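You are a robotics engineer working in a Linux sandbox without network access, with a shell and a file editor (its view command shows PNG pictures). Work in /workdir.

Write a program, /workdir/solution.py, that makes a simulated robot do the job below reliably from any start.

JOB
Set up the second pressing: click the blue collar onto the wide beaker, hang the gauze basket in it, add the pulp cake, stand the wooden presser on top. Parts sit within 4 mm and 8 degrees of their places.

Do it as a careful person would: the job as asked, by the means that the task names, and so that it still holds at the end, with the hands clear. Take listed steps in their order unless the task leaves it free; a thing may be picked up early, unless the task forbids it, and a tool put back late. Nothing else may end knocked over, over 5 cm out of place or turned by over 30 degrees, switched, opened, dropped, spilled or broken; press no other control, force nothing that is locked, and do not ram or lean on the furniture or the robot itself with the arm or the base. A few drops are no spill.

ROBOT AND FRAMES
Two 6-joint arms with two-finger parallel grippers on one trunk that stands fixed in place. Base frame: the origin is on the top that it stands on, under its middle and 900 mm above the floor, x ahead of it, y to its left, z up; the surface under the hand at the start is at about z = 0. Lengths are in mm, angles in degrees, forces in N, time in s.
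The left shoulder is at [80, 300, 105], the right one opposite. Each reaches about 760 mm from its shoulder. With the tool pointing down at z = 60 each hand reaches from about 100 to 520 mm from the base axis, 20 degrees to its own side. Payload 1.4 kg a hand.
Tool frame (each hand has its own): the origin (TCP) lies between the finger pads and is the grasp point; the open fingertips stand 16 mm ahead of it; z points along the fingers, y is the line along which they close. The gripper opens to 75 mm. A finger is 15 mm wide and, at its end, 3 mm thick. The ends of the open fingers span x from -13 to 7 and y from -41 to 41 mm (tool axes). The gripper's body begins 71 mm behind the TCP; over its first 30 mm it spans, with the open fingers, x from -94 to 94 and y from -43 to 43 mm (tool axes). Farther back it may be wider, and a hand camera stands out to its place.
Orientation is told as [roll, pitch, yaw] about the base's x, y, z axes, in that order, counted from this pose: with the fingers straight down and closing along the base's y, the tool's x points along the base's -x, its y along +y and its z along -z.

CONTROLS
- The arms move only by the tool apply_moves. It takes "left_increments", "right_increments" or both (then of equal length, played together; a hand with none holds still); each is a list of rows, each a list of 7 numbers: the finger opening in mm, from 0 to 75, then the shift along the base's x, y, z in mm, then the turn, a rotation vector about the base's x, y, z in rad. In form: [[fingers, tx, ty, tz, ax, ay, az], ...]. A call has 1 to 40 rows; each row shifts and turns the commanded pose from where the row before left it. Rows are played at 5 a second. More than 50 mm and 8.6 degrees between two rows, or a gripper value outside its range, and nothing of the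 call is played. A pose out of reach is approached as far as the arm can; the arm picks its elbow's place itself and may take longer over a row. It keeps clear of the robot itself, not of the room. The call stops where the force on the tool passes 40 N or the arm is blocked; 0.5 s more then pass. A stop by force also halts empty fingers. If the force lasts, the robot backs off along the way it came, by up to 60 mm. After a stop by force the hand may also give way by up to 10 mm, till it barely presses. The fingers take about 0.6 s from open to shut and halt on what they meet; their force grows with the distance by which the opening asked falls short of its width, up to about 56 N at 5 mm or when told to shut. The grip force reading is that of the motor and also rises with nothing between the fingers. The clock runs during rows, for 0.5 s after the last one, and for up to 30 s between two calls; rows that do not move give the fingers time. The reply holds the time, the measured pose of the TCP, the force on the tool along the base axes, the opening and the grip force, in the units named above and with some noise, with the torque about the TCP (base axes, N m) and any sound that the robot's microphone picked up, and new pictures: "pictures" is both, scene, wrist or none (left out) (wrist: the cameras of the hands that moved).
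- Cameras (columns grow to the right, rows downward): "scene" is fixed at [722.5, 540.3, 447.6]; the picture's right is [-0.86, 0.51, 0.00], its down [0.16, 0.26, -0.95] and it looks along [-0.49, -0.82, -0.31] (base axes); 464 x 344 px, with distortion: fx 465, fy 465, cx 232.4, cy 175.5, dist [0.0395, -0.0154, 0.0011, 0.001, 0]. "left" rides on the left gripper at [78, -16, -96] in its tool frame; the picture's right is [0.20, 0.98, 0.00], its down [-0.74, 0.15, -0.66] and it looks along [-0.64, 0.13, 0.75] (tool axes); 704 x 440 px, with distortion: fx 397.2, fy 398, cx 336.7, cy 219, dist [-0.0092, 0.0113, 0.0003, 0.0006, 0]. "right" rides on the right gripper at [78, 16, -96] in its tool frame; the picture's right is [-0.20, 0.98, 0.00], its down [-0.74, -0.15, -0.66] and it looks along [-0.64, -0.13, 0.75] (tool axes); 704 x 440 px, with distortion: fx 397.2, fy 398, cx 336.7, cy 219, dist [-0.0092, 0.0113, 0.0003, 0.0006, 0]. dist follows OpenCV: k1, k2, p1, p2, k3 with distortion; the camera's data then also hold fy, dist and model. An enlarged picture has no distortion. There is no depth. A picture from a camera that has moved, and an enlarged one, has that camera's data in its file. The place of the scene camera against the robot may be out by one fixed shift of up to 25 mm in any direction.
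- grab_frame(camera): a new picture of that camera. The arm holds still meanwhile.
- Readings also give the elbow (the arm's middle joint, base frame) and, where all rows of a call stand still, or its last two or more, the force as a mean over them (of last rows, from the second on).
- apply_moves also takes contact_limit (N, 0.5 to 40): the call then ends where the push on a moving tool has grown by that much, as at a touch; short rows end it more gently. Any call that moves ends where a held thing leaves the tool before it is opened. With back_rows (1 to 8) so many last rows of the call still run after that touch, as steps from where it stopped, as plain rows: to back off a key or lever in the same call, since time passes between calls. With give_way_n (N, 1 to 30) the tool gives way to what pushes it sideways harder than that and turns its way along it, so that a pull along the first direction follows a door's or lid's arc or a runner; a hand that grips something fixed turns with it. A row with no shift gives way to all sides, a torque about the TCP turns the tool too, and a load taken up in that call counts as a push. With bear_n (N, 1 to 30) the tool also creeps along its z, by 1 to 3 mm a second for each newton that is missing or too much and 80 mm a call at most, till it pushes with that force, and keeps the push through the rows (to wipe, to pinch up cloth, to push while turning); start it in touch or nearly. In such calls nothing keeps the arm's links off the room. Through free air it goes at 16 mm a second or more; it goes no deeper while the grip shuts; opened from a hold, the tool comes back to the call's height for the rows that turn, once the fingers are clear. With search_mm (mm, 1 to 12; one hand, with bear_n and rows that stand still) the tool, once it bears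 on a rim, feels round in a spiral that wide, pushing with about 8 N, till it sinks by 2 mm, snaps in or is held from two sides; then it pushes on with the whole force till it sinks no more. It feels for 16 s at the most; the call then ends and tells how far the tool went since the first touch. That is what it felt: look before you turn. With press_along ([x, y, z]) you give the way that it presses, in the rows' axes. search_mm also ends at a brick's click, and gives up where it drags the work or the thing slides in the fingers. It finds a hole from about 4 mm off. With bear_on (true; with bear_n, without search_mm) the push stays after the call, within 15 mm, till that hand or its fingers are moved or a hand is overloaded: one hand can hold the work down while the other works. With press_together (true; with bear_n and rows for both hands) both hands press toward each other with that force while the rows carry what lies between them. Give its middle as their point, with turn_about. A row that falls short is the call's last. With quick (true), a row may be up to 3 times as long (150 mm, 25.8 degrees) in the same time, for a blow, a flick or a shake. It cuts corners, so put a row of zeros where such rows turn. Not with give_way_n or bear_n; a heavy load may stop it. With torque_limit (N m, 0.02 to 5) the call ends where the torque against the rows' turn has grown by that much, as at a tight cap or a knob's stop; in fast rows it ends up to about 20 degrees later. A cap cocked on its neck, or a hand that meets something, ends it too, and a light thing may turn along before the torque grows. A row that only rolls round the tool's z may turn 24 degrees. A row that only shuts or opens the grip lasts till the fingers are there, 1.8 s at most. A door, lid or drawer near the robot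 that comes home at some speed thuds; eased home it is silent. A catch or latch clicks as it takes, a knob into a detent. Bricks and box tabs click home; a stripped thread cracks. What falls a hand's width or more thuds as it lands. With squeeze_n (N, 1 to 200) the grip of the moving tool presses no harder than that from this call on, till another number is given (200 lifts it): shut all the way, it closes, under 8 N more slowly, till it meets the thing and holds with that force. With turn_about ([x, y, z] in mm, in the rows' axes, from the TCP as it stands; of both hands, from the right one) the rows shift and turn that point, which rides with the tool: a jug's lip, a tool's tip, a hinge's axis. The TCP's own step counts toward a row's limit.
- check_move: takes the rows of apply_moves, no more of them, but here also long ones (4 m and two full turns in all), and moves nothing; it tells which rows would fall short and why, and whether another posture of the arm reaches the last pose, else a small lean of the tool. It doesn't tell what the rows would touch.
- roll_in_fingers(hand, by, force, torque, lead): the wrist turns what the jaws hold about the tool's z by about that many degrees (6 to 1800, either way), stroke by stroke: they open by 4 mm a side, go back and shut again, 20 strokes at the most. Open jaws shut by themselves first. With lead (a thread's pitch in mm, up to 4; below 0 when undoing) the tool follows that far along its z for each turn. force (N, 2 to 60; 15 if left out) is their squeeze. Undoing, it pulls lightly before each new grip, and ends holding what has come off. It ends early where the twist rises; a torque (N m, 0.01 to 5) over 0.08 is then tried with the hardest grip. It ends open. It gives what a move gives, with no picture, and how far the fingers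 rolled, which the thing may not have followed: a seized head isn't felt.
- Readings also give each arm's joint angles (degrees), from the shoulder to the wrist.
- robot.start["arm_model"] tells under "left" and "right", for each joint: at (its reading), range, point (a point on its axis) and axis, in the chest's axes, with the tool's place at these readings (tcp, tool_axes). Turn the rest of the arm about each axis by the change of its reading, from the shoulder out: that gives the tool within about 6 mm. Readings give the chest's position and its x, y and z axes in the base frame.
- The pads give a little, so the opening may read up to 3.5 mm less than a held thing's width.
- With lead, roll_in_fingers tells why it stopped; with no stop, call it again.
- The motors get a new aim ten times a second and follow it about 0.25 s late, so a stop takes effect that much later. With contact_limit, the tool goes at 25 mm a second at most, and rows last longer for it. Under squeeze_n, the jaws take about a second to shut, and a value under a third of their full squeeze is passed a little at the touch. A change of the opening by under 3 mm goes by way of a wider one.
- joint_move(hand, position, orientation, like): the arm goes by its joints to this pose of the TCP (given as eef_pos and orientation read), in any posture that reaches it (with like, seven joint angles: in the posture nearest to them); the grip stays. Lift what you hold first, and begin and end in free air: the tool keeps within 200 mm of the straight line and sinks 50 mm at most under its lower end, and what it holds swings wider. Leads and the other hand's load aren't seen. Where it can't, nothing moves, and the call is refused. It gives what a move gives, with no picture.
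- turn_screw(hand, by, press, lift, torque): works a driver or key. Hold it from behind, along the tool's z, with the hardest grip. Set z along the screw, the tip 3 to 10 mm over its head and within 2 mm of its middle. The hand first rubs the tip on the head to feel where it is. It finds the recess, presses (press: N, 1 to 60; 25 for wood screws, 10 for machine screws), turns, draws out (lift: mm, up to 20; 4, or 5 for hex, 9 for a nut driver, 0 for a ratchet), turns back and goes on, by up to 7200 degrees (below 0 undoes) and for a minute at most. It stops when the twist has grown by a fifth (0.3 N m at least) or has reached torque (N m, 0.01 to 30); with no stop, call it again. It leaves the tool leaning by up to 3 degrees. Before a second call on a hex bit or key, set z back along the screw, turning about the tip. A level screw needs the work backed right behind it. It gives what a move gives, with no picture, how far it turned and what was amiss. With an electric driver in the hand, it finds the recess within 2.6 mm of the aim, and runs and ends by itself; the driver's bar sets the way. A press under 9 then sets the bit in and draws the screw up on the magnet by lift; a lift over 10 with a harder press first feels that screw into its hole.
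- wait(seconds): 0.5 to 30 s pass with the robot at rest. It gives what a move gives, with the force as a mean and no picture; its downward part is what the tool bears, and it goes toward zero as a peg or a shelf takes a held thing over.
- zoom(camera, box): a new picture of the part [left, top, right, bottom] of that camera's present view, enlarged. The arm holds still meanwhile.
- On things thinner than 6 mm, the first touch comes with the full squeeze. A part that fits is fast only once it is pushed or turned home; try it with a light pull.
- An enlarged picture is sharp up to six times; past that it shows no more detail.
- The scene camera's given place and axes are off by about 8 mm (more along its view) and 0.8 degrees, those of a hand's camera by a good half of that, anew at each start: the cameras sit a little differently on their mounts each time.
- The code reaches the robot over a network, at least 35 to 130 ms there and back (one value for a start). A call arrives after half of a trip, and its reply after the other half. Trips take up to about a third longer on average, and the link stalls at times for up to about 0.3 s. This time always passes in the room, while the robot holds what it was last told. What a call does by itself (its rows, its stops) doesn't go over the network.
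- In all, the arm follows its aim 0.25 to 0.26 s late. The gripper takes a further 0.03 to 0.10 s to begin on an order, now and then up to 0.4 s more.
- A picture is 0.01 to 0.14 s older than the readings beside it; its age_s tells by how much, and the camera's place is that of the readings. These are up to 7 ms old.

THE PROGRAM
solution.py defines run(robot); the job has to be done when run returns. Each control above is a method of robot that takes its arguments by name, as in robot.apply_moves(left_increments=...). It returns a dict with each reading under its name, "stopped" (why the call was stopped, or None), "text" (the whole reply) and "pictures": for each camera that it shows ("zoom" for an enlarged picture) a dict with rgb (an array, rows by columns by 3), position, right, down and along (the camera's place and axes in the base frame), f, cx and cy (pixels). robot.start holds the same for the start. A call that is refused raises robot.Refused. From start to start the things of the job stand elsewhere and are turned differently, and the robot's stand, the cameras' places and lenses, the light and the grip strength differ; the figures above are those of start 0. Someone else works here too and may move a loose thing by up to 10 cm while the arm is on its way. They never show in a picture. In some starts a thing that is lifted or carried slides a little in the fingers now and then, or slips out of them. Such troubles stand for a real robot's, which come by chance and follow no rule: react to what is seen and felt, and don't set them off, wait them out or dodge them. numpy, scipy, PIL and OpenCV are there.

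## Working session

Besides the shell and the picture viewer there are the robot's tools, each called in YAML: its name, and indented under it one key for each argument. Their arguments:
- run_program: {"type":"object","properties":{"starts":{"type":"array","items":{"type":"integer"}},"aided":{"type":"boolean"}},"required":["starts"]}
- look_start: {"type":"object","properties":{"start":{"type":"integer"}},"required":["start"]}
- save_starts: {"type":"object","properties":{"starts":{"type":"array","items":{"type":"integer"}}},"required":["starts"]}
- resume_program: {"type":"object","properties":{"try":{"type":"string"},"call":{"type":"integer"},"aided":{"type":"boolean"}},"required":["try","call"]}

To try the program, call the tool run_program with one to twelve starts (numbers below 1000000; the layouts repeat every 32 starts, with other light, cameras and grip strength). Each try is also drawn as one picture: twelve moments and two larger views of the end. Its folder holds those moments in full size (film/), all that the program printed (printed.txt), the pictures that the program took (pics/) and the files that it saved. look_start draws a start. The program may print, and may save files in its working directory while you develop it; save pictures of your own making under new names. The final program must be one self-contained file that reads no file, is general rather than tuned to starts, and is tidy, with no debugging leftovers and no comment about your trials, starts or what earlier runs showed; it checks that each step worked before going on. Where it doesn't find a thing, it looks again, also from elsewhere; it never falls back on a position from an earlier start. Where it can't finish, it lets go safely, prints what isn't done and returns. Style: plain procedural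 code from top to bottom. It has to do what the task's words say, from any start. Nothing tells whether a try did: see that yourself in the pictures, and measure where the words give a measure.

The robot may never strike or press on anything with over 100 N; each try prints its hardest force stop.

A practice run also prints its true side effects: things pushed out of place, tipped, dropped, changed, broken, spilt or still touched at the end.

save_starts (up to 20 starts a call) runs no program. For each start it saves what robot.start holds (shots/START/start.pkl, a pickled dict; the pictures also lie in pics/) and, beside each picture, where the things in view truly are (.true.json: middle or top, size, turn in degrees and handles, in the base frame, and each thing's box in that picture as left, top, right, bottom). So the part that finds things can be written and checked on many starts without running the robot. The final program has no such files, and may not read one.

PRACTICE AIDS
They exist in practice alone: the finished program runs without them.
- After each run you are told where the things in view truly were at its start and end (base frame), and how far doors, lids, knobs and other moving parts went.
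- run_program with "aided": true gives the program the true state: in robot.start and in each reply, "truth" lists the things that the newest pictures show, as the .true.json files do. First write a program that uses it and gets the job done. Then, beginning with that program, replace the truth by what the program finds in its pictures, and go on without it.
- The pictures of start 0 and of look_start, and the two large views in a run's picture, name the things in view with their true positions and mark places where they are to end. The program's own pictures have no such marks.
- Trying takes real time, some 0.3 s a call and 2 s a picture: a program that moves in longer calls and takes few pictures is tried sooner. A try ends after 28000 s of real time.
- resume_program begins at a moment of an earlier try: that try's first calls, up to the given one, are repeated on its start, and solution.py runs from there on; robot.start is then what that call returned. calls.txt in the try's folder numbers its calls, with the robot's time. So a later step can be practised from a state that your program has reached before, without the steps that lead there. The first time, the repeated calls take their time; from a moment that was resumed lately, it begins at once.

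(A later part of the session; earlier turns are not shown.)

```bash
cd /workdir && ls && cat src/10_head.py && cat kin.py dev.py
```

```text
arms.pkl
dets.pkl
dev.py
em.py
ex1.py
ex2.py
ex3.py
ex4.py
ex5.py
fing.py
fing2.py
geo.py
kin.py
mont.py
mounts.pkl
pics
runs
shots
solution.py
src
start0
tab.py
tv.py
v
"""Sets up the second pressing: collar onto the beaker, basket into the collar,
pulp cake into the basket, presser onto the cake.

Every part is round, so the hand cameras find it by fitting circles of known size.
Lengths are in mm and poses are (position, rotation matrix) in the base frame.
"""
import cv2
import numpy as np
from scipy.ndimage import gaussian_filter1d, maximum_filter

HANDS = ("left", "right")
UP = np.array([0.0, 0.0, 1.0])
TOOL_DOWN = np.diag([-1.0, 1.0, -1.0])

# The parts, measured from the middle of their foot.
#   rings:   (radius, height, kind of edge that the circle makes in a picture)
#   profile: (radius, height) of the outside, from the foot up
#   search:  height and radii of the circles by which the part is first spotted
#   handle:  (inner radius, outer radius, height, colour)
PARTS = {
    "collar": dict(
        feature="blue", search=(13, (62.5, 40)), handle=(64, 127, 14, "blue"),
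        rings=[(62.5, 15, "outline"), (62.0, 0.5, "outline"),
               (42.3, 15, "hole"), (40, 12.8, "hole"), (40, 10, "hole")],
        profile=[(62.0, 0.5), (62.5, 15)]),
    "beaker": dict(
        feature="light", search=(80, (55.4,)), rings=[(55.4, 79.6, "ridge")],
        profile=[(56, 0), (56, 80)]),
    "basket": dict(
        feature="light", search=(58, (38.6,)), handle=(57, 118, 57, "red"),
        rings=[(38.6, 58, "ridge"), (47, 43, "step")],
        profile=[(36, 0), (38, 3), (38, 42), (47, 42.5), (47, 43), (38.5, 43.5), (39.5, 58)]),
    "cake": dict(
        feature="light", search=(24, (25,)),
        rings=[(24.5, 25, "outline"), (25.3, 21, "outline"), (25.3, 2, "outline")],
        profile=[(25.3, 2), (25.3, 21), (24.5, 25)]),
    "presser": dict(
        feature="wood", search=(12, (33.5,)),
        rings=[(33.5, 1, "outline"), (33.5, 13.5, "outline"), (30, 16, "outline"),
               (15.2, 65, "outline"), (15.2, 73, "outline"), (11.5, 77.5, "outline")],
        profile=[(33.5, 1), (33.5, 13.5), (30, 16), (15, 16.5), (10, 25), (10, 58),
                 (15.2, 65), (15.2, 73), (11.5, 77.5)]),
    "tumbler": dict(
        feature="light", search=(104, (36,)), rings=[(36, 104, "ridge")],
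        profile=[(32, 0), (37, 105)]),
}

# The right hand's camera in its tool frame; the left one is its mirror image.
MOUNT_POSITION = np.array([78.3, 16.1, -96.1])
MOUNT_AXES = np.array([[-0.2029, 0.9792, 0.0], [-0.7386, -0.1530, -0.6565], [-0.6428, -0.1332, 0.7543]]).T
# A finger in the tool frame, y counted from its pad: its outline as the camera sees it, and convex pieces.
FINGER_OUTLINE = np.array([[8, 17.6, -40.5], [7.7, 6.6, -13.5], [7.2, 1.6, 15.6], [5, 0, 15.6],
                           [-4.9, 0, 16.4], [-17.8, -0.5, -0.5], [-48.5, 1.6, -35.5]])
FINGER_PIECES = [np.array([[7.5, 2.5, 16.5], [7, 0, 16.5], [-5, 0, 16.5], [-5, 2.5, 16.5],
                           [8, 6.6, -13.5], [8, 0, -13.5], [-29, 0, -13.5], [-29, 6.6, -13.5]]),
                 np.array([[8, 6.6, -13.5], [8, 0, -13.5], [-29, 0, -13.5], [-29, 6.6, -13.5],
                           [9, 24, -52], [9, 0, -52], [-70, 0, -52], [-70, 24, -52]]),
                 np.array([[x, y, z] for x in (11, -94) for y in (-60, 27) for z in (-51, -62)])]


# ---------------------------------------------------------------- geometry

def unit(v):
    return v / (np.linalg.norm(v, axis=-1, keepdims=True) + 1e-12)


def rotation(vector):
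    return cv2.Rodrigues(np.array(vector, float))[0]


def rotation_vector(matrix):
    skew = np.array([matrix[2, 1] - matrix[1, 2], matrix[0, 2] - matrix[2, 0], matrix[1, 0] - matrix[0, 1]]) / 2
    sine, cosine = np.linalg.norm(skew), (np.trace(matrix) - 1) / 2
    if sine < 1e-3 and cosine < 0:
        return cv2.Rodrigues(np.ascontiguousarray(matrix))[0].ravel()
    return skew * np.arctan2(sine, cosine) / max(sine, 1e-12)


def about_z(degrees):
    return rotation([0, 0, np.radians(degrees)])


def swing(a, b):
    """The shortest rotation that takes direction a to direction b."""
    axis = np.cross(a, b)
    return rotation(unit(axis) * np.arctan2(np.linalg.norm(axis), a @ b))


def angle_between(a, b):
    return np.degrees(np.arctan2(np.linalg.norm(np.cross(a, b)), a @ b))


def heading(v):
    return np.degrees(np.arctan2(v[1], v[0]))


def direction(degrees):
    a = np.radians(degrees)
    return np.stack([np.cos(a), np.sin(a), np.zeros_like(a)], -1)


def place_points(pose, points):
    return pose[0] + points @ pose[1].T


def compose(a, b):
    return a[0] + a[1] @ b[0], a[1] @ b[1]


def invert(pose):
    return -pose[1].T @ pose[0], pose[1].T


def circle(radius, height, count=48):
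    return radius * direction(np.arange(count) * 360 / count) + height * UP


import numpy as np
from scipy.spatial.transform import Rotation as Rot
DOWN=np.diag([-1.,1.,-1.])
J=[0,1,3,4,5,6]
def rotv(v): return Rot.from_rotvec(v).as_matrix()
def logr(R): return Rot.from_matrix(R).as_rotvec()
def rpy2R(o): return Rot.from_euler('xyz',o,degrees=True).as_matrix()@DOWN
def R2rpy(R): return Rot.from_matrix(R@DOWN).as_euler('xyz',degrees=True)
def arm_of(start,hand):
    m=start['arm_model'][hand]; c=np.array(start['chest position'])
    T=np.array(m['tool_axes']).T
    u,_,vt=np.linalg.svd(T)
    ax=np.array(m['axis'])[J]; ax/=np.linalg.norm(ax,axis=1)[:,None]
    return dict(at=np.array(m['at'])[J],lo=np.array(m['range'])[J,0],hi=np.array(m['range'])[J,1],pt=np.array(m['point'])[J]+c,ax=ax,tcp=np.array(m['tcp'])+c,R=u@vt)
def fk(a,q,jac=False):
    R=np.eye(3);t=np.zeros(3);P=[];A=[]
    for i in range(6):
        P.append(R@a['pt'][i]+t);A.append(R@a['ax'][i])
        Ri=rotv(a['ax'][i]*np.radians(q[i]-a['at'][i]))
        t=t+R@(a['pt'][i]-Ri@a['pt'][i]);R=R@Ri
    p=R@a['tcp']+t
    if jac:
        P=np.array(P);A=np.array(A)
        return p,R@a['R'],np.vstack([np.cross(A,p-P).T,A.T]),P
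    return p,R@a['R']
def ik(a,p,R,q0,margin=2):
    q=np.array(q0,float)
    W=np.array([1,1,1,200,200,200.])
    for _ in range(60):
        p1,R1,Jm,_=fk(a,q,True)
        e=np.r_[p-p1,logr(R@R1.T)]*W
        if np.linalg.norm(e)<0.05:break
        Jw=Jm*W[:,None]
        dq=np.degrees(np.linalg.solve(Jw.T@Jw+25*np.eye(6),Jw.T@e))
        dq*=min(1,20/np.abs(dq).max())
        q=np.clip(q+dq,a['lo']+margin,a['hi']-margin)
    return q,np.linalg.norm(e)
import pickle,os,time
from scipy.optimize import least_squares
CAMT={'left':(np.array([78,-16,-96.]),np.array([[0.20,0.98,0],[-0.74,0.15,-0.66],[-0.64,0.13,0.75]]).T),
      'right':(np.array([78,16,-96.]),np.array([[-0.20,0.98,0],[-0.74,-0.15,-0.66],[-0.64,-0.13,0.75]]).T)}
HULL=np.array([[0,41,16],[0,-41,16],[94,43,-71],[94,-43,-71],[-94,43,-71],[-94,-43,-71],[95,0,-90]],float)
class S: pass
def init(robot):
    S.r=robot;S.last=robot.start;S.arm={h:arm_of(robot.start,h) for h in('left','right')} if 'arm_model' in robot.start else pickle.load(open('/workdir/arms.pkl','rb'))
    S.grip={'left':75,'right':75};S.log=[];S.truth={}
    upd(robot.start)
def upd(r):
    S.last={**S.last,**r}
    tr=r.get('truth')
    if tr:
        if isinstance(tr,dict): tr=tr.get('things',[])
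        for t in tr: S.truth[t['name']]=t
    return r
def pose(h): return np.array(S.last[h+'_eef_pos'],float),rpy2R(S.last[h+'_orientation'])
def joints(h): return np.array(S.last[h+'_joint angles'])[J]
def play(h,poses,grip=None,**kw):
    if grip is not None:S.grip[h]=grip
    rows=[[S.grip[h],*(b[0]-a[0]),*logr(b[1]@a[1].T)] for a,b in zip(poses,poses[1:])]
    rows=[[float(x) for x in r] for r in rows]
    for i in range(0,len(rows),40):
        r=upd(S.r.apply_moves(**{h+'_increments':rows[i:i+40]},**kw))
        if r['stopped']: print('STOP',r['stopped']);break
    return r
def goq(h,q,step=35):
    a=S.arm[h];q0=joints(h)
    for n in range(2,200):
        P=[fk(a,q0+(q-q0)*t) for t in np.linspace(0,1,n+1)]
        if all(np.linalg.norm(x[0]-y[0])<step and np.linalg.norm(logr(x[1]@y[1].T))<0.13 for x,y in zip(P,P[1:])):break
    return play(h,P+[P[-1]])
def line(h,p,R=None,step=30,grip=None,**kw):
    p0,R0=pose(h)
    if R is None:R=R0
    w=logr(R@R0.T);n=int(max(np.linalg.norm(p-p0)/step,np.linalg.norm(w)/0.12))+1
    return play(h,[(p0+(p-p0)*t,rotv(w*t)@R0) for t in np.linspace(0,1,n+1)],grip,**kw)
def lookq(h,T,D,zmin=135,dirn=(0,0,-1),px=(340,120),q0=None):
    a=S.arm[h];ct,cR=CAMT[h];T=np.array(T,float);dirn=np.array(dirn,float);dirn/=np.linalg.norm(dirn)
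    def res(q):
        p,R=fk(a,q);c=p+R@ct;v=T-c;d=np.linalg.norm(v);x=(R@cR).T@v/d
        w=np.array([(px[0]-337)/397,(px[1]-219)/397,1]);w/=np.linalg.norm(w)
        z=(p+HULL@R.T)[:,2]
        return np.r_[(x-w)*40,(d-D)/20,(v/d-dirn)*6,np.maximum(0,zmin-z)/3,(q-[q[0],10,90,70,90,0])*[0,.004,.004,.004,.004,.003]]
    best=None
    for q7 in(-80,0,80):
        az=np.degrees(np.arctan2(T[1]-a['pt'][0][1],T[0]-60))*a['ax'][0][2]
        s=least_squares(res,[np.clip(az,-100,100),0,90,80,90,q7],bounds=(a['lo']+5,a['hi']-5),max_nfev=60)
        if best is None or s.cost<best.cost:best=s
    return best.x,best.cost
def snap(h,tag=''):
    r=upd(S.r.grab_frame(camera=h));p=r['pictures'][h]
    S.log.append(dict(tag=tag,hand=h,pic=p,read={k:v for k,v in S.last.items() if k not in("pictures","truth")},truth=dict(S.truth)))
    return p
def proj(pic,X):
    v=np.atleast_2d(X)-pic['position'];z=v@pic['along']
    return np.c_[pic['cx']+pic['f']*(v@pic['right'])/z,pic['cy']+pic['f']*(v@pic['down'])/z]
def zoom(h,box,tag=''):
    r=upd(S.r.zoom(camera=h,box=[int(b) for b in box]));p=r['pictures']['zoom']
    S.log.append(dict(tag=tag,hand=h,pic=p,box=box,read={k:v for k,v in S.last.items() if k not in("pictures","truth")},truth=dict(S.truth)))
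    return p
def dump(): pickle.dump(S.log,open('log.pkl','wb'))
```

```bash
cd /workdir && cat src/30_vision.py && cat tv.py em.py
```

```text
# ---------------------------------------------------------------- pictures

def nominal_mount(hand):
    if hand == "right":
        return MOUNT_POSITION, MOUNT_AXES
    mirror = np.diag([1.0, -1.0, 1.0])
    return mirror @ MOUNT_POSITION, mirror @ MOUNT_AXES @ np.diag([-1.0, 1.0, 1.0])


def project(view, points, camera=None):
    """Pixels of points; those behind the camera or far outside its view land off the picture."""
    position, axes = camera or view["camera"]
    local = (points - position) @ axes
    depth = np.maximum(local[..., 2], 1.0)
    x, y = np.clip(local[..., 0] / depth, -3, 3), np.clip(local[..., 1] / depth, -3, 3)
    fx, fy, cx, cy, k1, k2, p1, p2 = view["lens"]
    r2 = x * x + y * y
    k = 1 + k1 * r2 + k2 * r2 * r2
    return np.stack([cx + fx * (x * k + 2 * p1 * x * y + p2 * (r2 + 2 * x * x)),
                     cy + fy * (y * k + 2 * p2 * x * y + p1 * (r2 + 2 * y * y))], -1)


def sample(image, pixels):
    """The image's values at these pixels, zero outside it."""
    pixels = np.asarray(pixels, np.float32)
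    grid = pixels if pixels.ndim == 3 else pixels.reshape(1, -1, 2)
    return cv2.remap(image, grid, None, cv2.INTER_LINEAR).reshape(pixels.shape[:-1])


def features(rgb):
    """Brightness and the three colours that matter, with the colour cast taken out."""
    image = rgb.astype(np.float32) + 1
    grey = image[::4, ::4].reshape(-1, 3)
    grey = grey[(np.ptp(grey, axis=1) < 0.35 * grey.max(1)) & (grey[:, 1] > 20) & (grey.max(1) < 240)]
    if len(grey) > 100:
        image = image / np.median(grey / grey[:, 1:2], axis=0)
    red, green, blue = cv2.split(image.astype(np.float32))
    level = (red + green + blue) / 3
    return dict(light=np.sqrt(level + 10) / 5,
                blue=(blue - (red + green) / 2) / (0.25 * level + 55),
                wood=np.clip(2 * np.minimum(1.3 * (red - green), 1.3 * (green - blue)), -10, red - blue + 10)
                / (0.45 * level + 40),
                red=(red - green - np.abs(green - blue)) / (0.5 * level + 60))


def paint(mask, pixels, value=0.0):
    hull = cv2.convexHull(np.round(pixels.reshape(-1, 2) * 4).astype(np.int32))
    cv2.fillConvexPoly(mask, hull, value, shift=2)


def aim_view(view, tool, mount):
    """Sets where the picture was taken from, and marks the pixels that the fingers leave free."""
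    view["tool"], view["camera"] = tool, compose(tool, mount)
    free = np.ones(view["light"].shape, np.float32)
    for side in (1, -1):
        for piece in FINGER_PIECES:
            paint(free, project(view, (piece + [0, view["opening"] / 2, 0]) * [1, side, 1], mount))
    view["free"] = cv2.erode(free, np.ones((7, 7)), borderValue=0)
    return view


def hide(view, name, pose):
    """A copy of the view in which this part's pixels are no longer free."""
    part, free = PARTS[name], np.ones_like(view["free"])
    rings = [project(view, place_points(pose, circle(r, z))) for r, z in part["profile"]]
    for lower, upper in zip(rings, rings[1:]):
        paint(free, np.vstack([lower, upper]))
    if name == "collar":
        paint(free, project(view, place_points(pose, circle(39, 12))), 1.0)
    if "handle" in part:
        inner, outer, top, _ = part["handle"]
        box = np.array([[x, y, z] for x in (inner - 18, outer) for y in (-11, 11) for z in (top - 10, top + 1)])
        paint(free, project(view, place_points(pose, box)))
    return dict(view, free=view["free"] * cv2.erode(free, np.ones((7, 7))))


def trace_edges(image, pixels, normals, kinds, reach):
    """For each pixel, the offset along its normal to the best edge within reach, and that edge's strength."""
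    steps = np.arange(-np.ceil(reach) - 4, np.ceil(reach) + 4.1, 0.5)
    along = pixels[:, None] + normals[:, None] * steps[None, :, None]
    across = normals[:, None, ::-1] * [1, -1]
    along = np.clip(along, 1, np.array(image.shape[::-1]) - 2.0)
    profiles = sum(sample(image, along + k * across) for k in (-1, 0, 1)) / 3
    slope = 5.5 * gaussian_filter1d(profiles, 1.8, axis=1, order=1)
    ridge = -22 * gaussian_filter1d(profiles, 2.2, axis=1, order=2)
    kinds = kinds[:, None]
    answer = np.select([kinds == "outline", kinds == "hole", kinds == "ridge"], [-slope, slope, ridge], np.abs(slope))
    peaks = (answer >= np.roll(answer, 1, 1)) & (answer >= np.roll(answer, -1, 1)) & (np.abs(steps) <= reach)
    merit = peaks * answer / (np.abs(answer) + 0.25) * np.exp(-0.5 * (steps / reach) ** 2)
    best = np.clip(merit.argmax(1), 1, len(steps) - 2)
    rows = np.arange(len(pixels))
    before, at, after = answer[rows, best - 1], answer[rows, best], answer[rows, best + 1]
    fine = np.clip(0.25 * (after - before) / np.maximum(2 * at - before - after, 1e-6), -0.25, 0.25)
    return steps[best] + fine, np.where(merit.max(1) > 0, at, 0.0)


def calibrate_mount(hand, views):
    """Where the camera truly sits on the hand, from the outline of the fingers in several pictures."""
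    position, axes = nominal_mount(hand)
    models = []
    for view in views:
        points, tangents = [], []
        for side in (1, -1):
            corners = (FINGER_OUTLINE + [0, view["opening"] / 2, 0]) * [1, side, 1]
            for k, count in enumerate((8, 10, 1, 2, 5, 10) if view["opening"] > 45 else (8, 10)):
                points += [corners[k] + (i + 0.5) / count * (corners[k + 1] - corners[k]) for i in range(count)]
                tangents += [unit(corners[k + 1] - corners[k])] * count
        models.append((view, np.array(points), np.array(tangents)))

    shifts = np.mgrid[-14:15, -14:15, -14:15].reshape(3, -1).T
    score = 0
    for view, points, _ in models:
        light = cv2.GaussianBlur(view["light"], (0, 0), 0.8)
        edges = np.minimum(np.hypot(cv2.Sobel(light, -1, 1, 0), cv2.Sobel(light, -1, 0, 1)), 0.6)
        pixels = project(view, points[points[:, 2] > -20] - shifts[:, None], (position, axes))
        score = score + sample(cv2.GaussianBlur(edges, (0, 0), 1.5), pixels).sum(1)

    def mount(x):
        return position + x[:3], rotation(x[3:] / 100) @ axes

    x = np.r_[shifts[np.argmax(score)], 0.0, 0.0, 0.0]
    for reach in (6, 4, 3, 2, 2):
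        normal_matrix, gradient = np.diag([0, 0, 0, 9.0, 9.0, 9.0]), -9 * np.r_[0, 0, 0, x[3:]]
        for view, points, tangents in models:
            pixels = project(view, points, mount(x))
            normals = unit(project(view, points + 0.1 * tangents, mount(x)) - pixels)[:, ::-1] * [1, -1]
            offset, strength = trace_edges(view["light"], pixels, normals, np.array(["step"] * len(points)), reach)
            slopes = np.stack([((project(view, points, mount(x + d)) - pixels) * normals).sum(1) / 0.01
                               for d in 0.01 * np.eye(6)], 1)
            weight = np.minimum(strength / 0.15, 1) / (1 + (4 * offset / reach) ** 2)
            normal_matrix += slopes.T @ (weight[:, None] * slopes)
            gradient += slopes.T @ (weight * offset)
        x = x + np.linalg.solve(normal_matrix + 0.01 * np.eye(6), gradient)
    return mount(x)


# ---------------------------------------------------------------- finding parts

def visible_rings(view, name, pose):
    """Points of the part's rings that make an edge in this view: place, outward direction and kind."""
    part = PARTS[name]
    eye = pose[1].T @ (view["camera"][0] - pose[0])
    corners = np.array(part["profile"], float)
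    solid = np.vstack([np.linspace(a, b, 2 + int(abs(b[1] - a[1]) / 3)) for a, b in zip(corners, corners[1:])])
    holes = np.array([ring[:2] for ring in part["rings"] if ring[2] == "hole"])
    points, kinds = [], []
    for radius, height, kind in part["rings"]:
        ring = circle(radius, height, int(30 + 1.3 * radius))
        others = holes if kind == "hole" else solid[solid[:, 1] > height + 1] if kind == "step" else solid
        share = (others[:, 1] - eye[2]) / (height - eye[2])
        beyond = np.linalg.norm(eye[:2] + share[:, None, None] * (ring - eye)[:, :2], axis=2) - others[:, :1]
        if kind != "ridge":
            ring = ring[(beyond.max(0) < 0.05) if kind == "hole" else (beyond.min(0) > -0.05)]
        points.append(ring)
        kinds += [kind] * len(ring)
    points = np.vstack(points)
    return points, unit(points * [1, 1, 0]), np.array(kinds)


def fit_part(view, name, pose, doubt, reach=7.0):
    """Draws the part's rings onto the picture's edges.

    The given pose is the first guess, good to doubt = (mm of height, degrees of tilt).
    Returns the pose, the share of its edges that are in view, and the share of those that were found.
    """
    part = PARTS[name]
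    pivot = part["search"][0] * UP
    prior = np.diag(1 / np.array([30, 30, doubt[0], np.radians(doubt[1]), np.radians(doubt[1])]) ** 2)

    def posed(x):
        axes = rotation([x[3], x[4], 0]) @ pose[1]
        return pose[0] + x[:3] + (pose[1] - axes) @ pivot, axes

    x = np.zeros(5)
    for width in np.r_[np.geomspace(reach, 2, 5), 2]:
        points, outward, kinds = visible_rings(view, name, posed(x))
        pixels = project(view, place_points(posed(x), points))
        free = sample(view["free"], pixels) > 0.9
        if free.sum() < 12:
            return dict(name=name, pose=pose, seen=0.0, support=0.0)
        points, outward, kinds, pixels = points[free], outward[free], kinds[free], pixels[free]
        tangents = project(view, place_points(posed(x), points + 0.1 * np.cross(UP, outward))) - pixels
        normals = unit(tangents)[:, ::-1] * [1, -1]
        normals *= np.sign(((project(view, place_points(posed(x), points + 0.1 * outward)) - pixels)
                            * normals).sum(1) + 1e-9)[:, None]
        offset, strength = trace_edges(view[part["feature"]], pixels, normals, kinds, width)
        slopes = np.stack([((project(view, place_points(posed(x + d), points)) - pixels) * normals).sum(1) / d.sum()
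                           for d in np.diag([0.01, 0.01, 0.01, 1e-4, 1e-4])], 1)
        rough = 0.5 + (name == "cake") * 250 / np.linalg.norm(view["camera"][0] - pose[0])
        step = np.zeros(5)
        for _ in range(4):
            miss = offset - slopes @ step
            weight = np.minimum(strength / 0.15, 1) / (1 + (miss / max(width / 3, rough)) ** 2) ** 2 / (2 * rough) ** 2
            information = slopes.T @ (weight[:, None] * slopes)
            step = np.linalg.solve(information + prior, slopes.T @ (weight * offset) - prior @ x)
        x = x + step
    found = (np.abs(offset - slopes @ step) < 0.4 + rough) * np.clip(strength / 0.12, 0, 1)
    return dict(name=name, pose=posed(x), seen=free.mean(), support=found.mean(), information=information)


def spot_circles(view, name, around, span, count):
    """Places near `around` where the picture shows the part's circles, the clearest first."""
    height, radii = PARTS[name]["search"]
    step = np.clip((view["camera"][0][2] - around[2] - height) / 250, 0.7, 1.5)
    ticks = np.arange(-span - radii[0], span + radii[0], step)
    grid = np.stack([*np.meshgrid(ticks, ticks), np.zeros((len(ticks),) * 2)], -1)
    pixels = project(view, around + grid + height * UP)
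    flat = cv2.GaussianBlur(sample(view[PARTS[name]["feature"]], pixels), (0, 0), 0.8)
    gx, gy = cv2.Sobel(flat, -1, 1, 0), cv2.Sobel(flat, -1, 0, 1)
    damping = cv2.erode(sample(view["free"], pixels), np.ones((3, 3))) / (gx * gx + gy * gy + 0.15)
    cosine, sine = (gx * gx - gy * gy) * damping, 2 * gx * gy * damping
    half = int(1.1 * radii[0] / step) + 4
    ky, kx = np.mgrid[-half:half + 1, -half:half + 1] * step
    twice = 2 * np.arctan2(ky, kx)
    scores = []
    scales = np.linspace(0.92, 1.08, 5)
    for scale in scales:
        band = sum(np.exp(-0.5 * ((np.hypot(kx, ky) - scale * r) / (1.2 * step)) ** 2) for r in radii)
        band /= band.sum()
        scores.append(sum(cv2.filter2D(image, -1, (band * wave).astype(np.float32), borderType=cv2.BORDER_CONSTANT)
                          for image, wave in ((cosine, np.cos(twice)), (sine, np.sin(twice)))))
    score = np.max(scores, 0) * (np.linalg.norm(grid, axis=2) < span)
    peaks = np.argwhere((score == maximum_filter(score, int(12 / step))) & (score > 0.1))
    places = []
    for row, column in sorted(peaks, key=lambda peak: -score[tuple(peak)])[:count]:
        scale = scales[np.argmax([s[row, column] for s in scores])]
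        eye = view["camera"][0]
        places.append(eye + (around + grid[row, column] + height * UP - eye) / scale - height * UP)
    return places


def surface(view, feature, pose, radii, height):
    """The feature's values where level circles on a part are in view."""
    pixels = project(view, place_points(pose, np.vstack([circle(r, height, 36) for r in radii])))
    values = sample(view[feature], pixels)[sample(view["free"], pixels) > 0.9]
    return values if len(values) > 5 else np.zeros(1)


def find_handle(view, name, pose):
    """The pose turned so that its x points along the part's handle; None if the handle doesn't show."""
    inner, outer, height, colour = PARTS[name]["handle"]
    angles = np.arange(0, 360, 2.0)
    along, across = direction(angles)[:, None], direction(angles + 90)[:, None]
    spine = along * np.linspace(inner + 4, outer - 8, 12)[:, None] + height * UP
    shares = []
    for offsets in ((-6, 0, 6), (-24, 24)):
        pixels = project(view, place_points(pose, np.concatenate([spine + k * across for k in offsets], 1)))
        free = sample(view["free"], pixels) > 0.9
        shares.append(((sample(view[colour], pixels) > 0.5) & free).sum(1) / np.maximum(free.sum(1), 12))
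    score = gaussian_filter1d(shares[0] - shares[1], 1, mode="wrap")
    return (pose[0], pose[1] @ about_z(angles[score.argmax()])) if score.max() > 0.55 else None


def looks_right(view, name, pose):
    """Whether the inside of a fitted outline has the part's colour."""
    if name == "collar":
        return np.mean(surface(view, "blue", pose, (46, 52, 58), 15) > 0.45) > 0.7
    if name == "presser":
        return np.mean(surface(view, "wood", pose, (10, 20, 27), 15) > 0.45) > 0.7
    if name == "cake":
        top = surface(view, "light", pose, (4, 11, 18), 26)
        return np.percentile(top, 10) > 2.1 and np.std(top) < 0.25
    return True


def detect(view, name, around, span, doubt=(8.0, 3.0), count=4):
    """All good sightings of a standing part with its foot near `around`, the best first."""
    sightings = []
    for place in spot_circles(view, name, around, span, count):
        fit = fit_part(view, name, (place, np.eye(3)), doubt)
        if fit["seen"] < 0.3 or fit["support"] < 0.5 or not looks_right(view, name, fit["pose"]):
            continue
        fit["score"] = fit["support"] * min(1.0, 0.3 + fit["seen"])
        turned = find_handle(view, name, fit["pose"]) if "handle" in PARTS[name] else None
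        fit.update(pose=turned or fit["pose"], handle=turned is not None)
        sightings.append(fit)
    return sorted(sightings, key=lambda fit: -fit["score"])


import pickle,glob,sys,time
exec(open('src/10_head.py').read()+open('src/30_vision.py').read())
np.set_printoptions(precision=1,suppress=True,linewidth=170)
NAMES={'collar':'blue collar','beaker':'wide steel beaker','basket':'gauze basket','cake':'pulp cake','presser':'wooden presser','tumbler':'steel tumbler'}
def truepose(t,n):
    o={'collar':32.5,'basket':35.5}.get(n,0);c=np.array(t['centre'],float)-o*direction(np.array(t['yaw'],float));c[2]=t['foot_top_z'][0];return c,about_z(t['yaw'])
def mkview(l):
    p=l['pic'];h=l['hand'];v=features(p['rgb']);v.update(rgb=p['rgb'],hand=h,lens=(p['f'],p['fy'],p['cx'],p['cy'],*p['dist'][:4]),opening=l['read'][h+'_opening'],q=np.array(l['read'][h+'_joint angles'])[[0,1,3,4,5,6]])
    A=np.array([p['right'],p['down'],p['along']]).T;u,_,vt=np.linalg.svd(A)
    v['read']=compose((np.array(p['position']),u@vt),invert(nominal_mount(h)));return v
def load(f):
    L=[l for l in pickle.load(open(f,'rb')) if 'box' not in l];V=[mkview(l) for l in L];M={}
    for h in HANDS:
        M[h]=calibrate_mount(h,[v for v in V if v['hand']==h][:5])
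    for v,l in zip(V,L): aim_view(v,v['read'],M[v['hand']]);v['tag']=l['tag']
    T={n:truepose(L[-1]['truth'][m],n) for n,m in NAMES.items() if m in L[-1]['truth']}
    return V,M,T
def show(v,fits,col=(0,255,0)):
    im=(255*(v['rgb'][:,:,::-1]/255)**.75*(0.7+.3*v['free'][...,None])).astype(np.uint8).copy()
    for f in fits:
        pts,_,_=visible_rings(v,f['name'],f['pose'])
        if 'handle' in PARTS[f['name']] and f.get('handle'): pts=np.vstack([pts,[[x,0,PARTS[f['name']]['handle'][2]] for x in range(60,120,5)]])
        u=project(v,place_points(f['pose'],pts))
        for x in u[::2]: cv2.circle(im,(int(x[0]*8),int(x[1]*8)),6,f.get('col',col),-1,cv2.LINE_AA,3)
        c=u.mean(0);cv2.putText(im,'%s %.2f %.2f'%(f['name'][:4],f['support'],f['seen']),(int(c[0])-40,int(c[1])),0,.5,(0,255,255),1,cv2.LINE_AA)
    return im
if __name__=='__main__':
    out=[];X=pickle.load(open('mounts.pkl','rb'));k=0
    for f in sorted(glob.glob('runs/009*/log.pkl'))+sorted(glob.glob('runs/010*/log.pkl')):
        t0=time.time();V,M,T=load(f)
        if '010' in f:
            print('mount diff',[M[h][0]-nominal_mount(h)[0]-X[k+i][:3]+[2,0,.5] for i,h in enumerate(HANDS)]);k+=2
        for v in V:
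            v['fits']=[]
            for n in PARTS:
                z=2 if n=='cake' else 0
                for d in detect(v,n,np.r_[v['camera'][0][:2],z],380,count=5):
                    d['err']=d['pose'][0]-T[n][0] if n in T else np.full(3,99.);d['ok']=np.linalg.norm(d['err'][:2])<35;d['col']=(0,255,0) if d['ok'] else (0,0,255);v['fits'].append(d)
        print(f,round(time.time()-t0),{n:(max([round(d['score'],2) for v in V if v['tag'] in('survey','cal') for d in v['fits'] if d['name']==n and d['ok']]+[0]).__float__(),max([round(d['score'],2) for v in V for d in v['fits'] if d['name']==n and not d['ok']]+[0]).__float__()) for n in PARTS})
        out.append((f,[{k:v[k] for k in('hand','q','read','fits','tag','camera')} for v in V],M,T))
        from mont import mont
        cv2.imwrite('v/d_%s.png'%f.split('/')[1],mont([show(v,v['fits']) for v in V],3))
    pickle.dump(out,open('dets.pkl','wb'))
import pickle,numpy as np,sys
from scipy.optimize import least_squares
exec(open('src/10_head.py').read())
import kin
np.set_printoptions(precision=1,suppress=True,linewidth=190)
D=pickle.load(open('dets.pkl','rb'))
st=pickle.load(open('shots/0/start.pkl','rb'));A={h:kin.arm_of(st,h) for h in HANDS}
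pickle.dump(A,open('arms.pkl','wb'))
if __name__=='__main__':
  for f,V,M,T in D[4:7]:
    print(f)
    for v in V:
        s=''
        for n in PARTS:
            c=[d for d in v['fits'] if d['name']==n and d['ok'] and d['score']>.75]
            if c: d=c[0];s+=f" {n[:4]} {d['err']} t{np.degrees(d['pose'][1][:2,2])}"
        print(v['hand'][0],v['q'].round(),s)
```

View /workdir/start0/pics/000_scene.png

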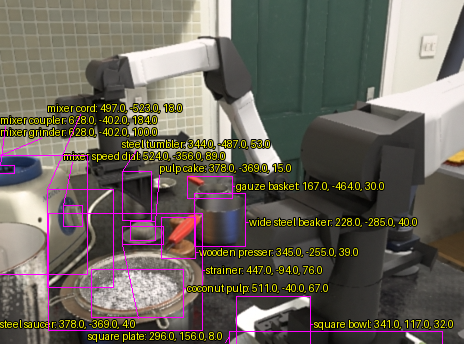

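```bash
cd /workdir && python3 em.py | head -60; ls v | head -50; cat ex5.py
```

```text
runs/010_start35/log.pkl
r [  9. -24.  94.  82.  81.  58.] 
r [ 42. -28. 104.  81.  62. 112.]  beak [ 3.2 16.  18.1] t[-1.1 -2.1] tumb [-3.6 16.9 24.1] t[-1.5 -1.1]
r [ 21.  -7.  83.  81.  62. 113.]  beak [10.3  7.4  3.2] t[-1.3 -0.1] bask [12.8  8.8  2.9] t[-2.4 -1.6] cake [14.2 11.5 -5.7] t[-0.4 -1.2] tumb [ 9.6  6.9 15.4] t[-1.6  0.4]
r [  1. -20.  90.  82.  75. 112.]  bask [13.9 -2.  -0.5] t[-2.4  0.5] tumb [ 8.6 -3.5 20.1] t[-0.9  0.3]
r [  4. -28. 105.  82. 100. 112.] 
l [  8. -25.  95.  82.  79.  57.]  coll [-5.1 -4.4 -3. ] t[2.3 0.7]
l [ 42. -29. 106.  81.  61. 112.]  beak [-5.4  2.1 -5.1] t[1.8 0.1] pres [-9.9  2.  -0.1] t[ 1.3 -0.4]
l [ 21.  -6.  82.  80.  62. 114.]  beak [-2.4 -0.8 -0.2] t[0.6 0.4] cake [ -1.3  -3.3 -17.7] t[-0.5  0.3]
l [  1. -21.  90.  81.  75. 113.]  coll [-2.6 -3.5  0.7] t[-0.1  2.7] beak [-1.8 -2.7 -1.4] t[1.1 0.4] pres [-3.6  0.3  8.9] t[0.5 1. ]
l [  4. -28. 104.  82.  99. 112.]  coll [-2.4 -0.4 -3.3] t[1.3 0.2]
r [ 54. -14. 108.  76.  94.  28.]  bask [ 1.5 17.2  5.4] t[-1.2 -2.6] cake [ 6.6 22.1 10.8] t[1.4 0.6]
l [  8. -27. 119.  78.  83. -33.]  coll [-3.9 -2.1 -3.1] t[2.3 0.5] beak [-4.6  2.5  1.3] t[ 2.1 -0.3]
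l [ 55.   7.  91.  78.  88. -24.]  beak [-2.4  5.5  0.2] t[ 2.1 -0.4] bask [-2.8  1.  -4.4] t[2.1 1. ] pres [-4.2  6.2  0.6] t[0.6 0.4]
l [36. 19. 75. 79. 89. -8.]  pres [-3.3  4.7  3.4] t[1.1 0.4]
runs/010_start41/log.pkl
r [ 10. -25.  94.  82.  82.  58.]  bask [17.6 -3.5  2.8] t[-2.6  1.8]
r [ 42. -29. 106.  81.  62. 112.] 
r [ 20.  -6.  82.  81.  61. 112.]  coll [17.9  1.  -7.2] t[-3.5  0.8]
r [  0. -21.  90.  82.  74. 112.]  beak [ 16.9 -12.2  -0.7] t[-3.8  2.2] cake [ 20.2 -12.   -1.4] t[0.3 0.6] pres [13.8 -9.8 17.4] t[-0.4 -0.3]
r [  4. -28. 105.  82. 100. 113.]  bask [11.8 -8.8  3.3] t[-1.7  1.9] tumb [ 7.8  1.5 19.9] t[-0.8  1.6]
l [  8. -25.  95.  82.  80.  57.] 
l [ 42. -29. 106.  81.  62. 113.]  coll [2.7 0.3 2.7] t[ 0.  -1.4]
l [ 20.  -6.  82.  80.  62. 113.]  coll [ 5.4  5.7 -4.2] t[-1.  -1.3]
l [  0. -21.  90.  82.  74. 112.] 
l [  5. -28. 104.  82. 100. 112.] 
r [75.  1. 94. 74. 91.  9.]  coll [-1.7 22.9  6.2] t[-0.7 -2.7]
r [ 35. -18. 113.  75.  93.  14.]  beak [8.7 6.8 3.7] t[-2.9 -0.8]
r [ 25.   4.  93.  71.  81. -35.]  pres [8.3 4.2 8.1] t[-3.4 -0.6]
r [  3.  11.  84.  79.  89. -10.]  cake [11.9 -3.3 -6.7] t[-0.   0.6]
l [ 73.   4.  91.  74.  84. -30.]  coll [ 2.9 -1.3  3.5] t[-0.5 -0. ] pres [-1. -5.  8.] t[-1.2  1.9]
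runs/010_start44/log.pkl
r [  9. -25.  95.  81.  81.  58.]  cake [29.4  5.6  7.6] t[0.3 0.8] tumb [12.8 11.8 25. ] t[-3.9 -1. ]
r [ 42. -28. 103.  81.  62. 112.]  beak [ 8.5 27.2 15.8] t[-2.3 -2.5] pres [ 6.1 26.3 34.1] t[-4.  -3.4]
r [ 20.  -7.  82.  82.  61. 112.]  beak [21.8 14.9  0.9] t[-4.9 -1.4] pres [18.6 12.1 26.7] t[-0.8 -1.6]
r [ -0. -21.  90.  84.  74. 112.]  bask [25.6 -1.8  1.5] t[-4.2  0.1] cake [28.  -3.9 -1.6] t[-0.9 -0.2] tumb [15.6  1.2 24. ] t[-1.5 -0.5]
r [  4. -28. 104.  82. 100. 112.]  bask [21.8 -2.6  1. ] t[-3.1  0.6] tumb [13.2 -0.6 25.8] t[-2.4  1.4]
l [ 10. -25.  94.  82.  81.  58.] 
l [ 42. -29. 106.  81.  61. 112.]  coll [ -1.6 -19.5  12.2] t[1.8 4.9] beak [ -5.7 -17.4  11.8] t[-0.6  1.7] pres [ -8.2 -22.2  19.6] t[-0.5  2.6]
l [ 20.  -6.  82.  81.  61. 112.]  beak [ 3.8 -8.5  3.5] t[-1.6  1.9] pres [  3.7 -10.4  19.7] t[-2.   1.8]
l [  1. -20.  90.  81.  75. 113.]  coll [7.7 1.1 3.3] t[-1.8 -1.5]
l [  4. -28. 105.  81.  99. 112.] 
r [64. -4. 99. 75. 95. 32.]  beak [-0.9 34.   7.4] t[-2.4 -4.9] pres [-2.3 32.5 17.2] t[-3.3 -5. ]
r [41. 19. 76. 74. 89. -7.]  pres [ 6.  21.8 10.3] t[-4.1 -3.4]
r [21.  3. 93. 69. 88. -9.]  pres [14.9  9.6 12.2] t[-5.3 -2.2]
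l [ 62. -20. 113.  78.  98.  44.]  coll [ -8.  -10.    0.1] t[1.8 1.2]
l [72. 25. 67. 83. 93. 32.]  beak [-9.7 -8.9  1.1] t[1.9 1.3] bask [-16.5  -7.6   3.4] t[2.7 1.4]
a.png
b.png
c.png
d_009_start32.png
d_009_start43.png
d_009_start53.png
d_009_start56.png
d_010_start35.png
d_010_start41.png
d_010_start44.png
d_010_start47.png
d_010_start54.png
d_010_start62.png
d_010_start85.png
scenes0.png
scenes16.png
w.png
PARK=np.array([0,-28,95,80,90,0.])
SUR=[[5,-28,104,82,100,112],[0,-22,92,82,75,112],[20,-5,80,82,63,112],[42,-29,104,82,62,112]]
def run(robot):
    init(robot)
    np.set_printoptions(precision=1,suppress=True)
    for h in('left','right'):
        p,R=pose(h);line(h,p+[-30,0,90],rpy2R([0,-15,0]));goq(h,PARK)
    for h in('right','left'):
        S.grip[h]=75;goq(h,np.array([10,-25,95,82,80,60.]));snap(h,'cal')
        S.grip[h]=0
        for q in SUR[::-1]+([[-35,-28,104,82,80,112]] if h=='right' and S.truth['gauze basket']['centre'][1]<-400 else []):
            goq(h,np.array(q,float));snap(h,'survey')
        goq(h,PARK)
    rng=np.random.default_rng(int(abs(S.truth['gauze basket']['centre'][0])))
    for h in('right','left'):
      y0=300 if h=='left' else -300
      for n in('blue collar','wide steel beaker','wooden presser','pulp cake','gauze basket'):
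        if n not in S.truth: print('unseen',n);continue
        T=np.array(S.truth[n]['centre']);v=T[:2]-[60,y0];r=np.linalg.norm(v)
        if r>400 or r<170:continue
        az=np.degrees(np.arctan2(v[1],v[0]));R=rpy2R([0,-rng.uniform(3,15),az+rng.uniform(-40,40)])
        p=np.r_[T[:2]+(R@[1,0,0])[:2]*max(0,120-T[2]*1.6)*.3,150]
        q,e=ik(S.arm[h],p,R,[abs(az)*.5,0,90,80,90,0],4)
        if e>40: print('far',n,e);continue
        S.grip[h]=[75,35,55,20][rng.integers(4)];q0=joints(h);m=(q0+q)/2;m[2]-=8;goq(h,m);goq(h,q);snap(h,n)
      goq(h,PARK)
    dump()
```

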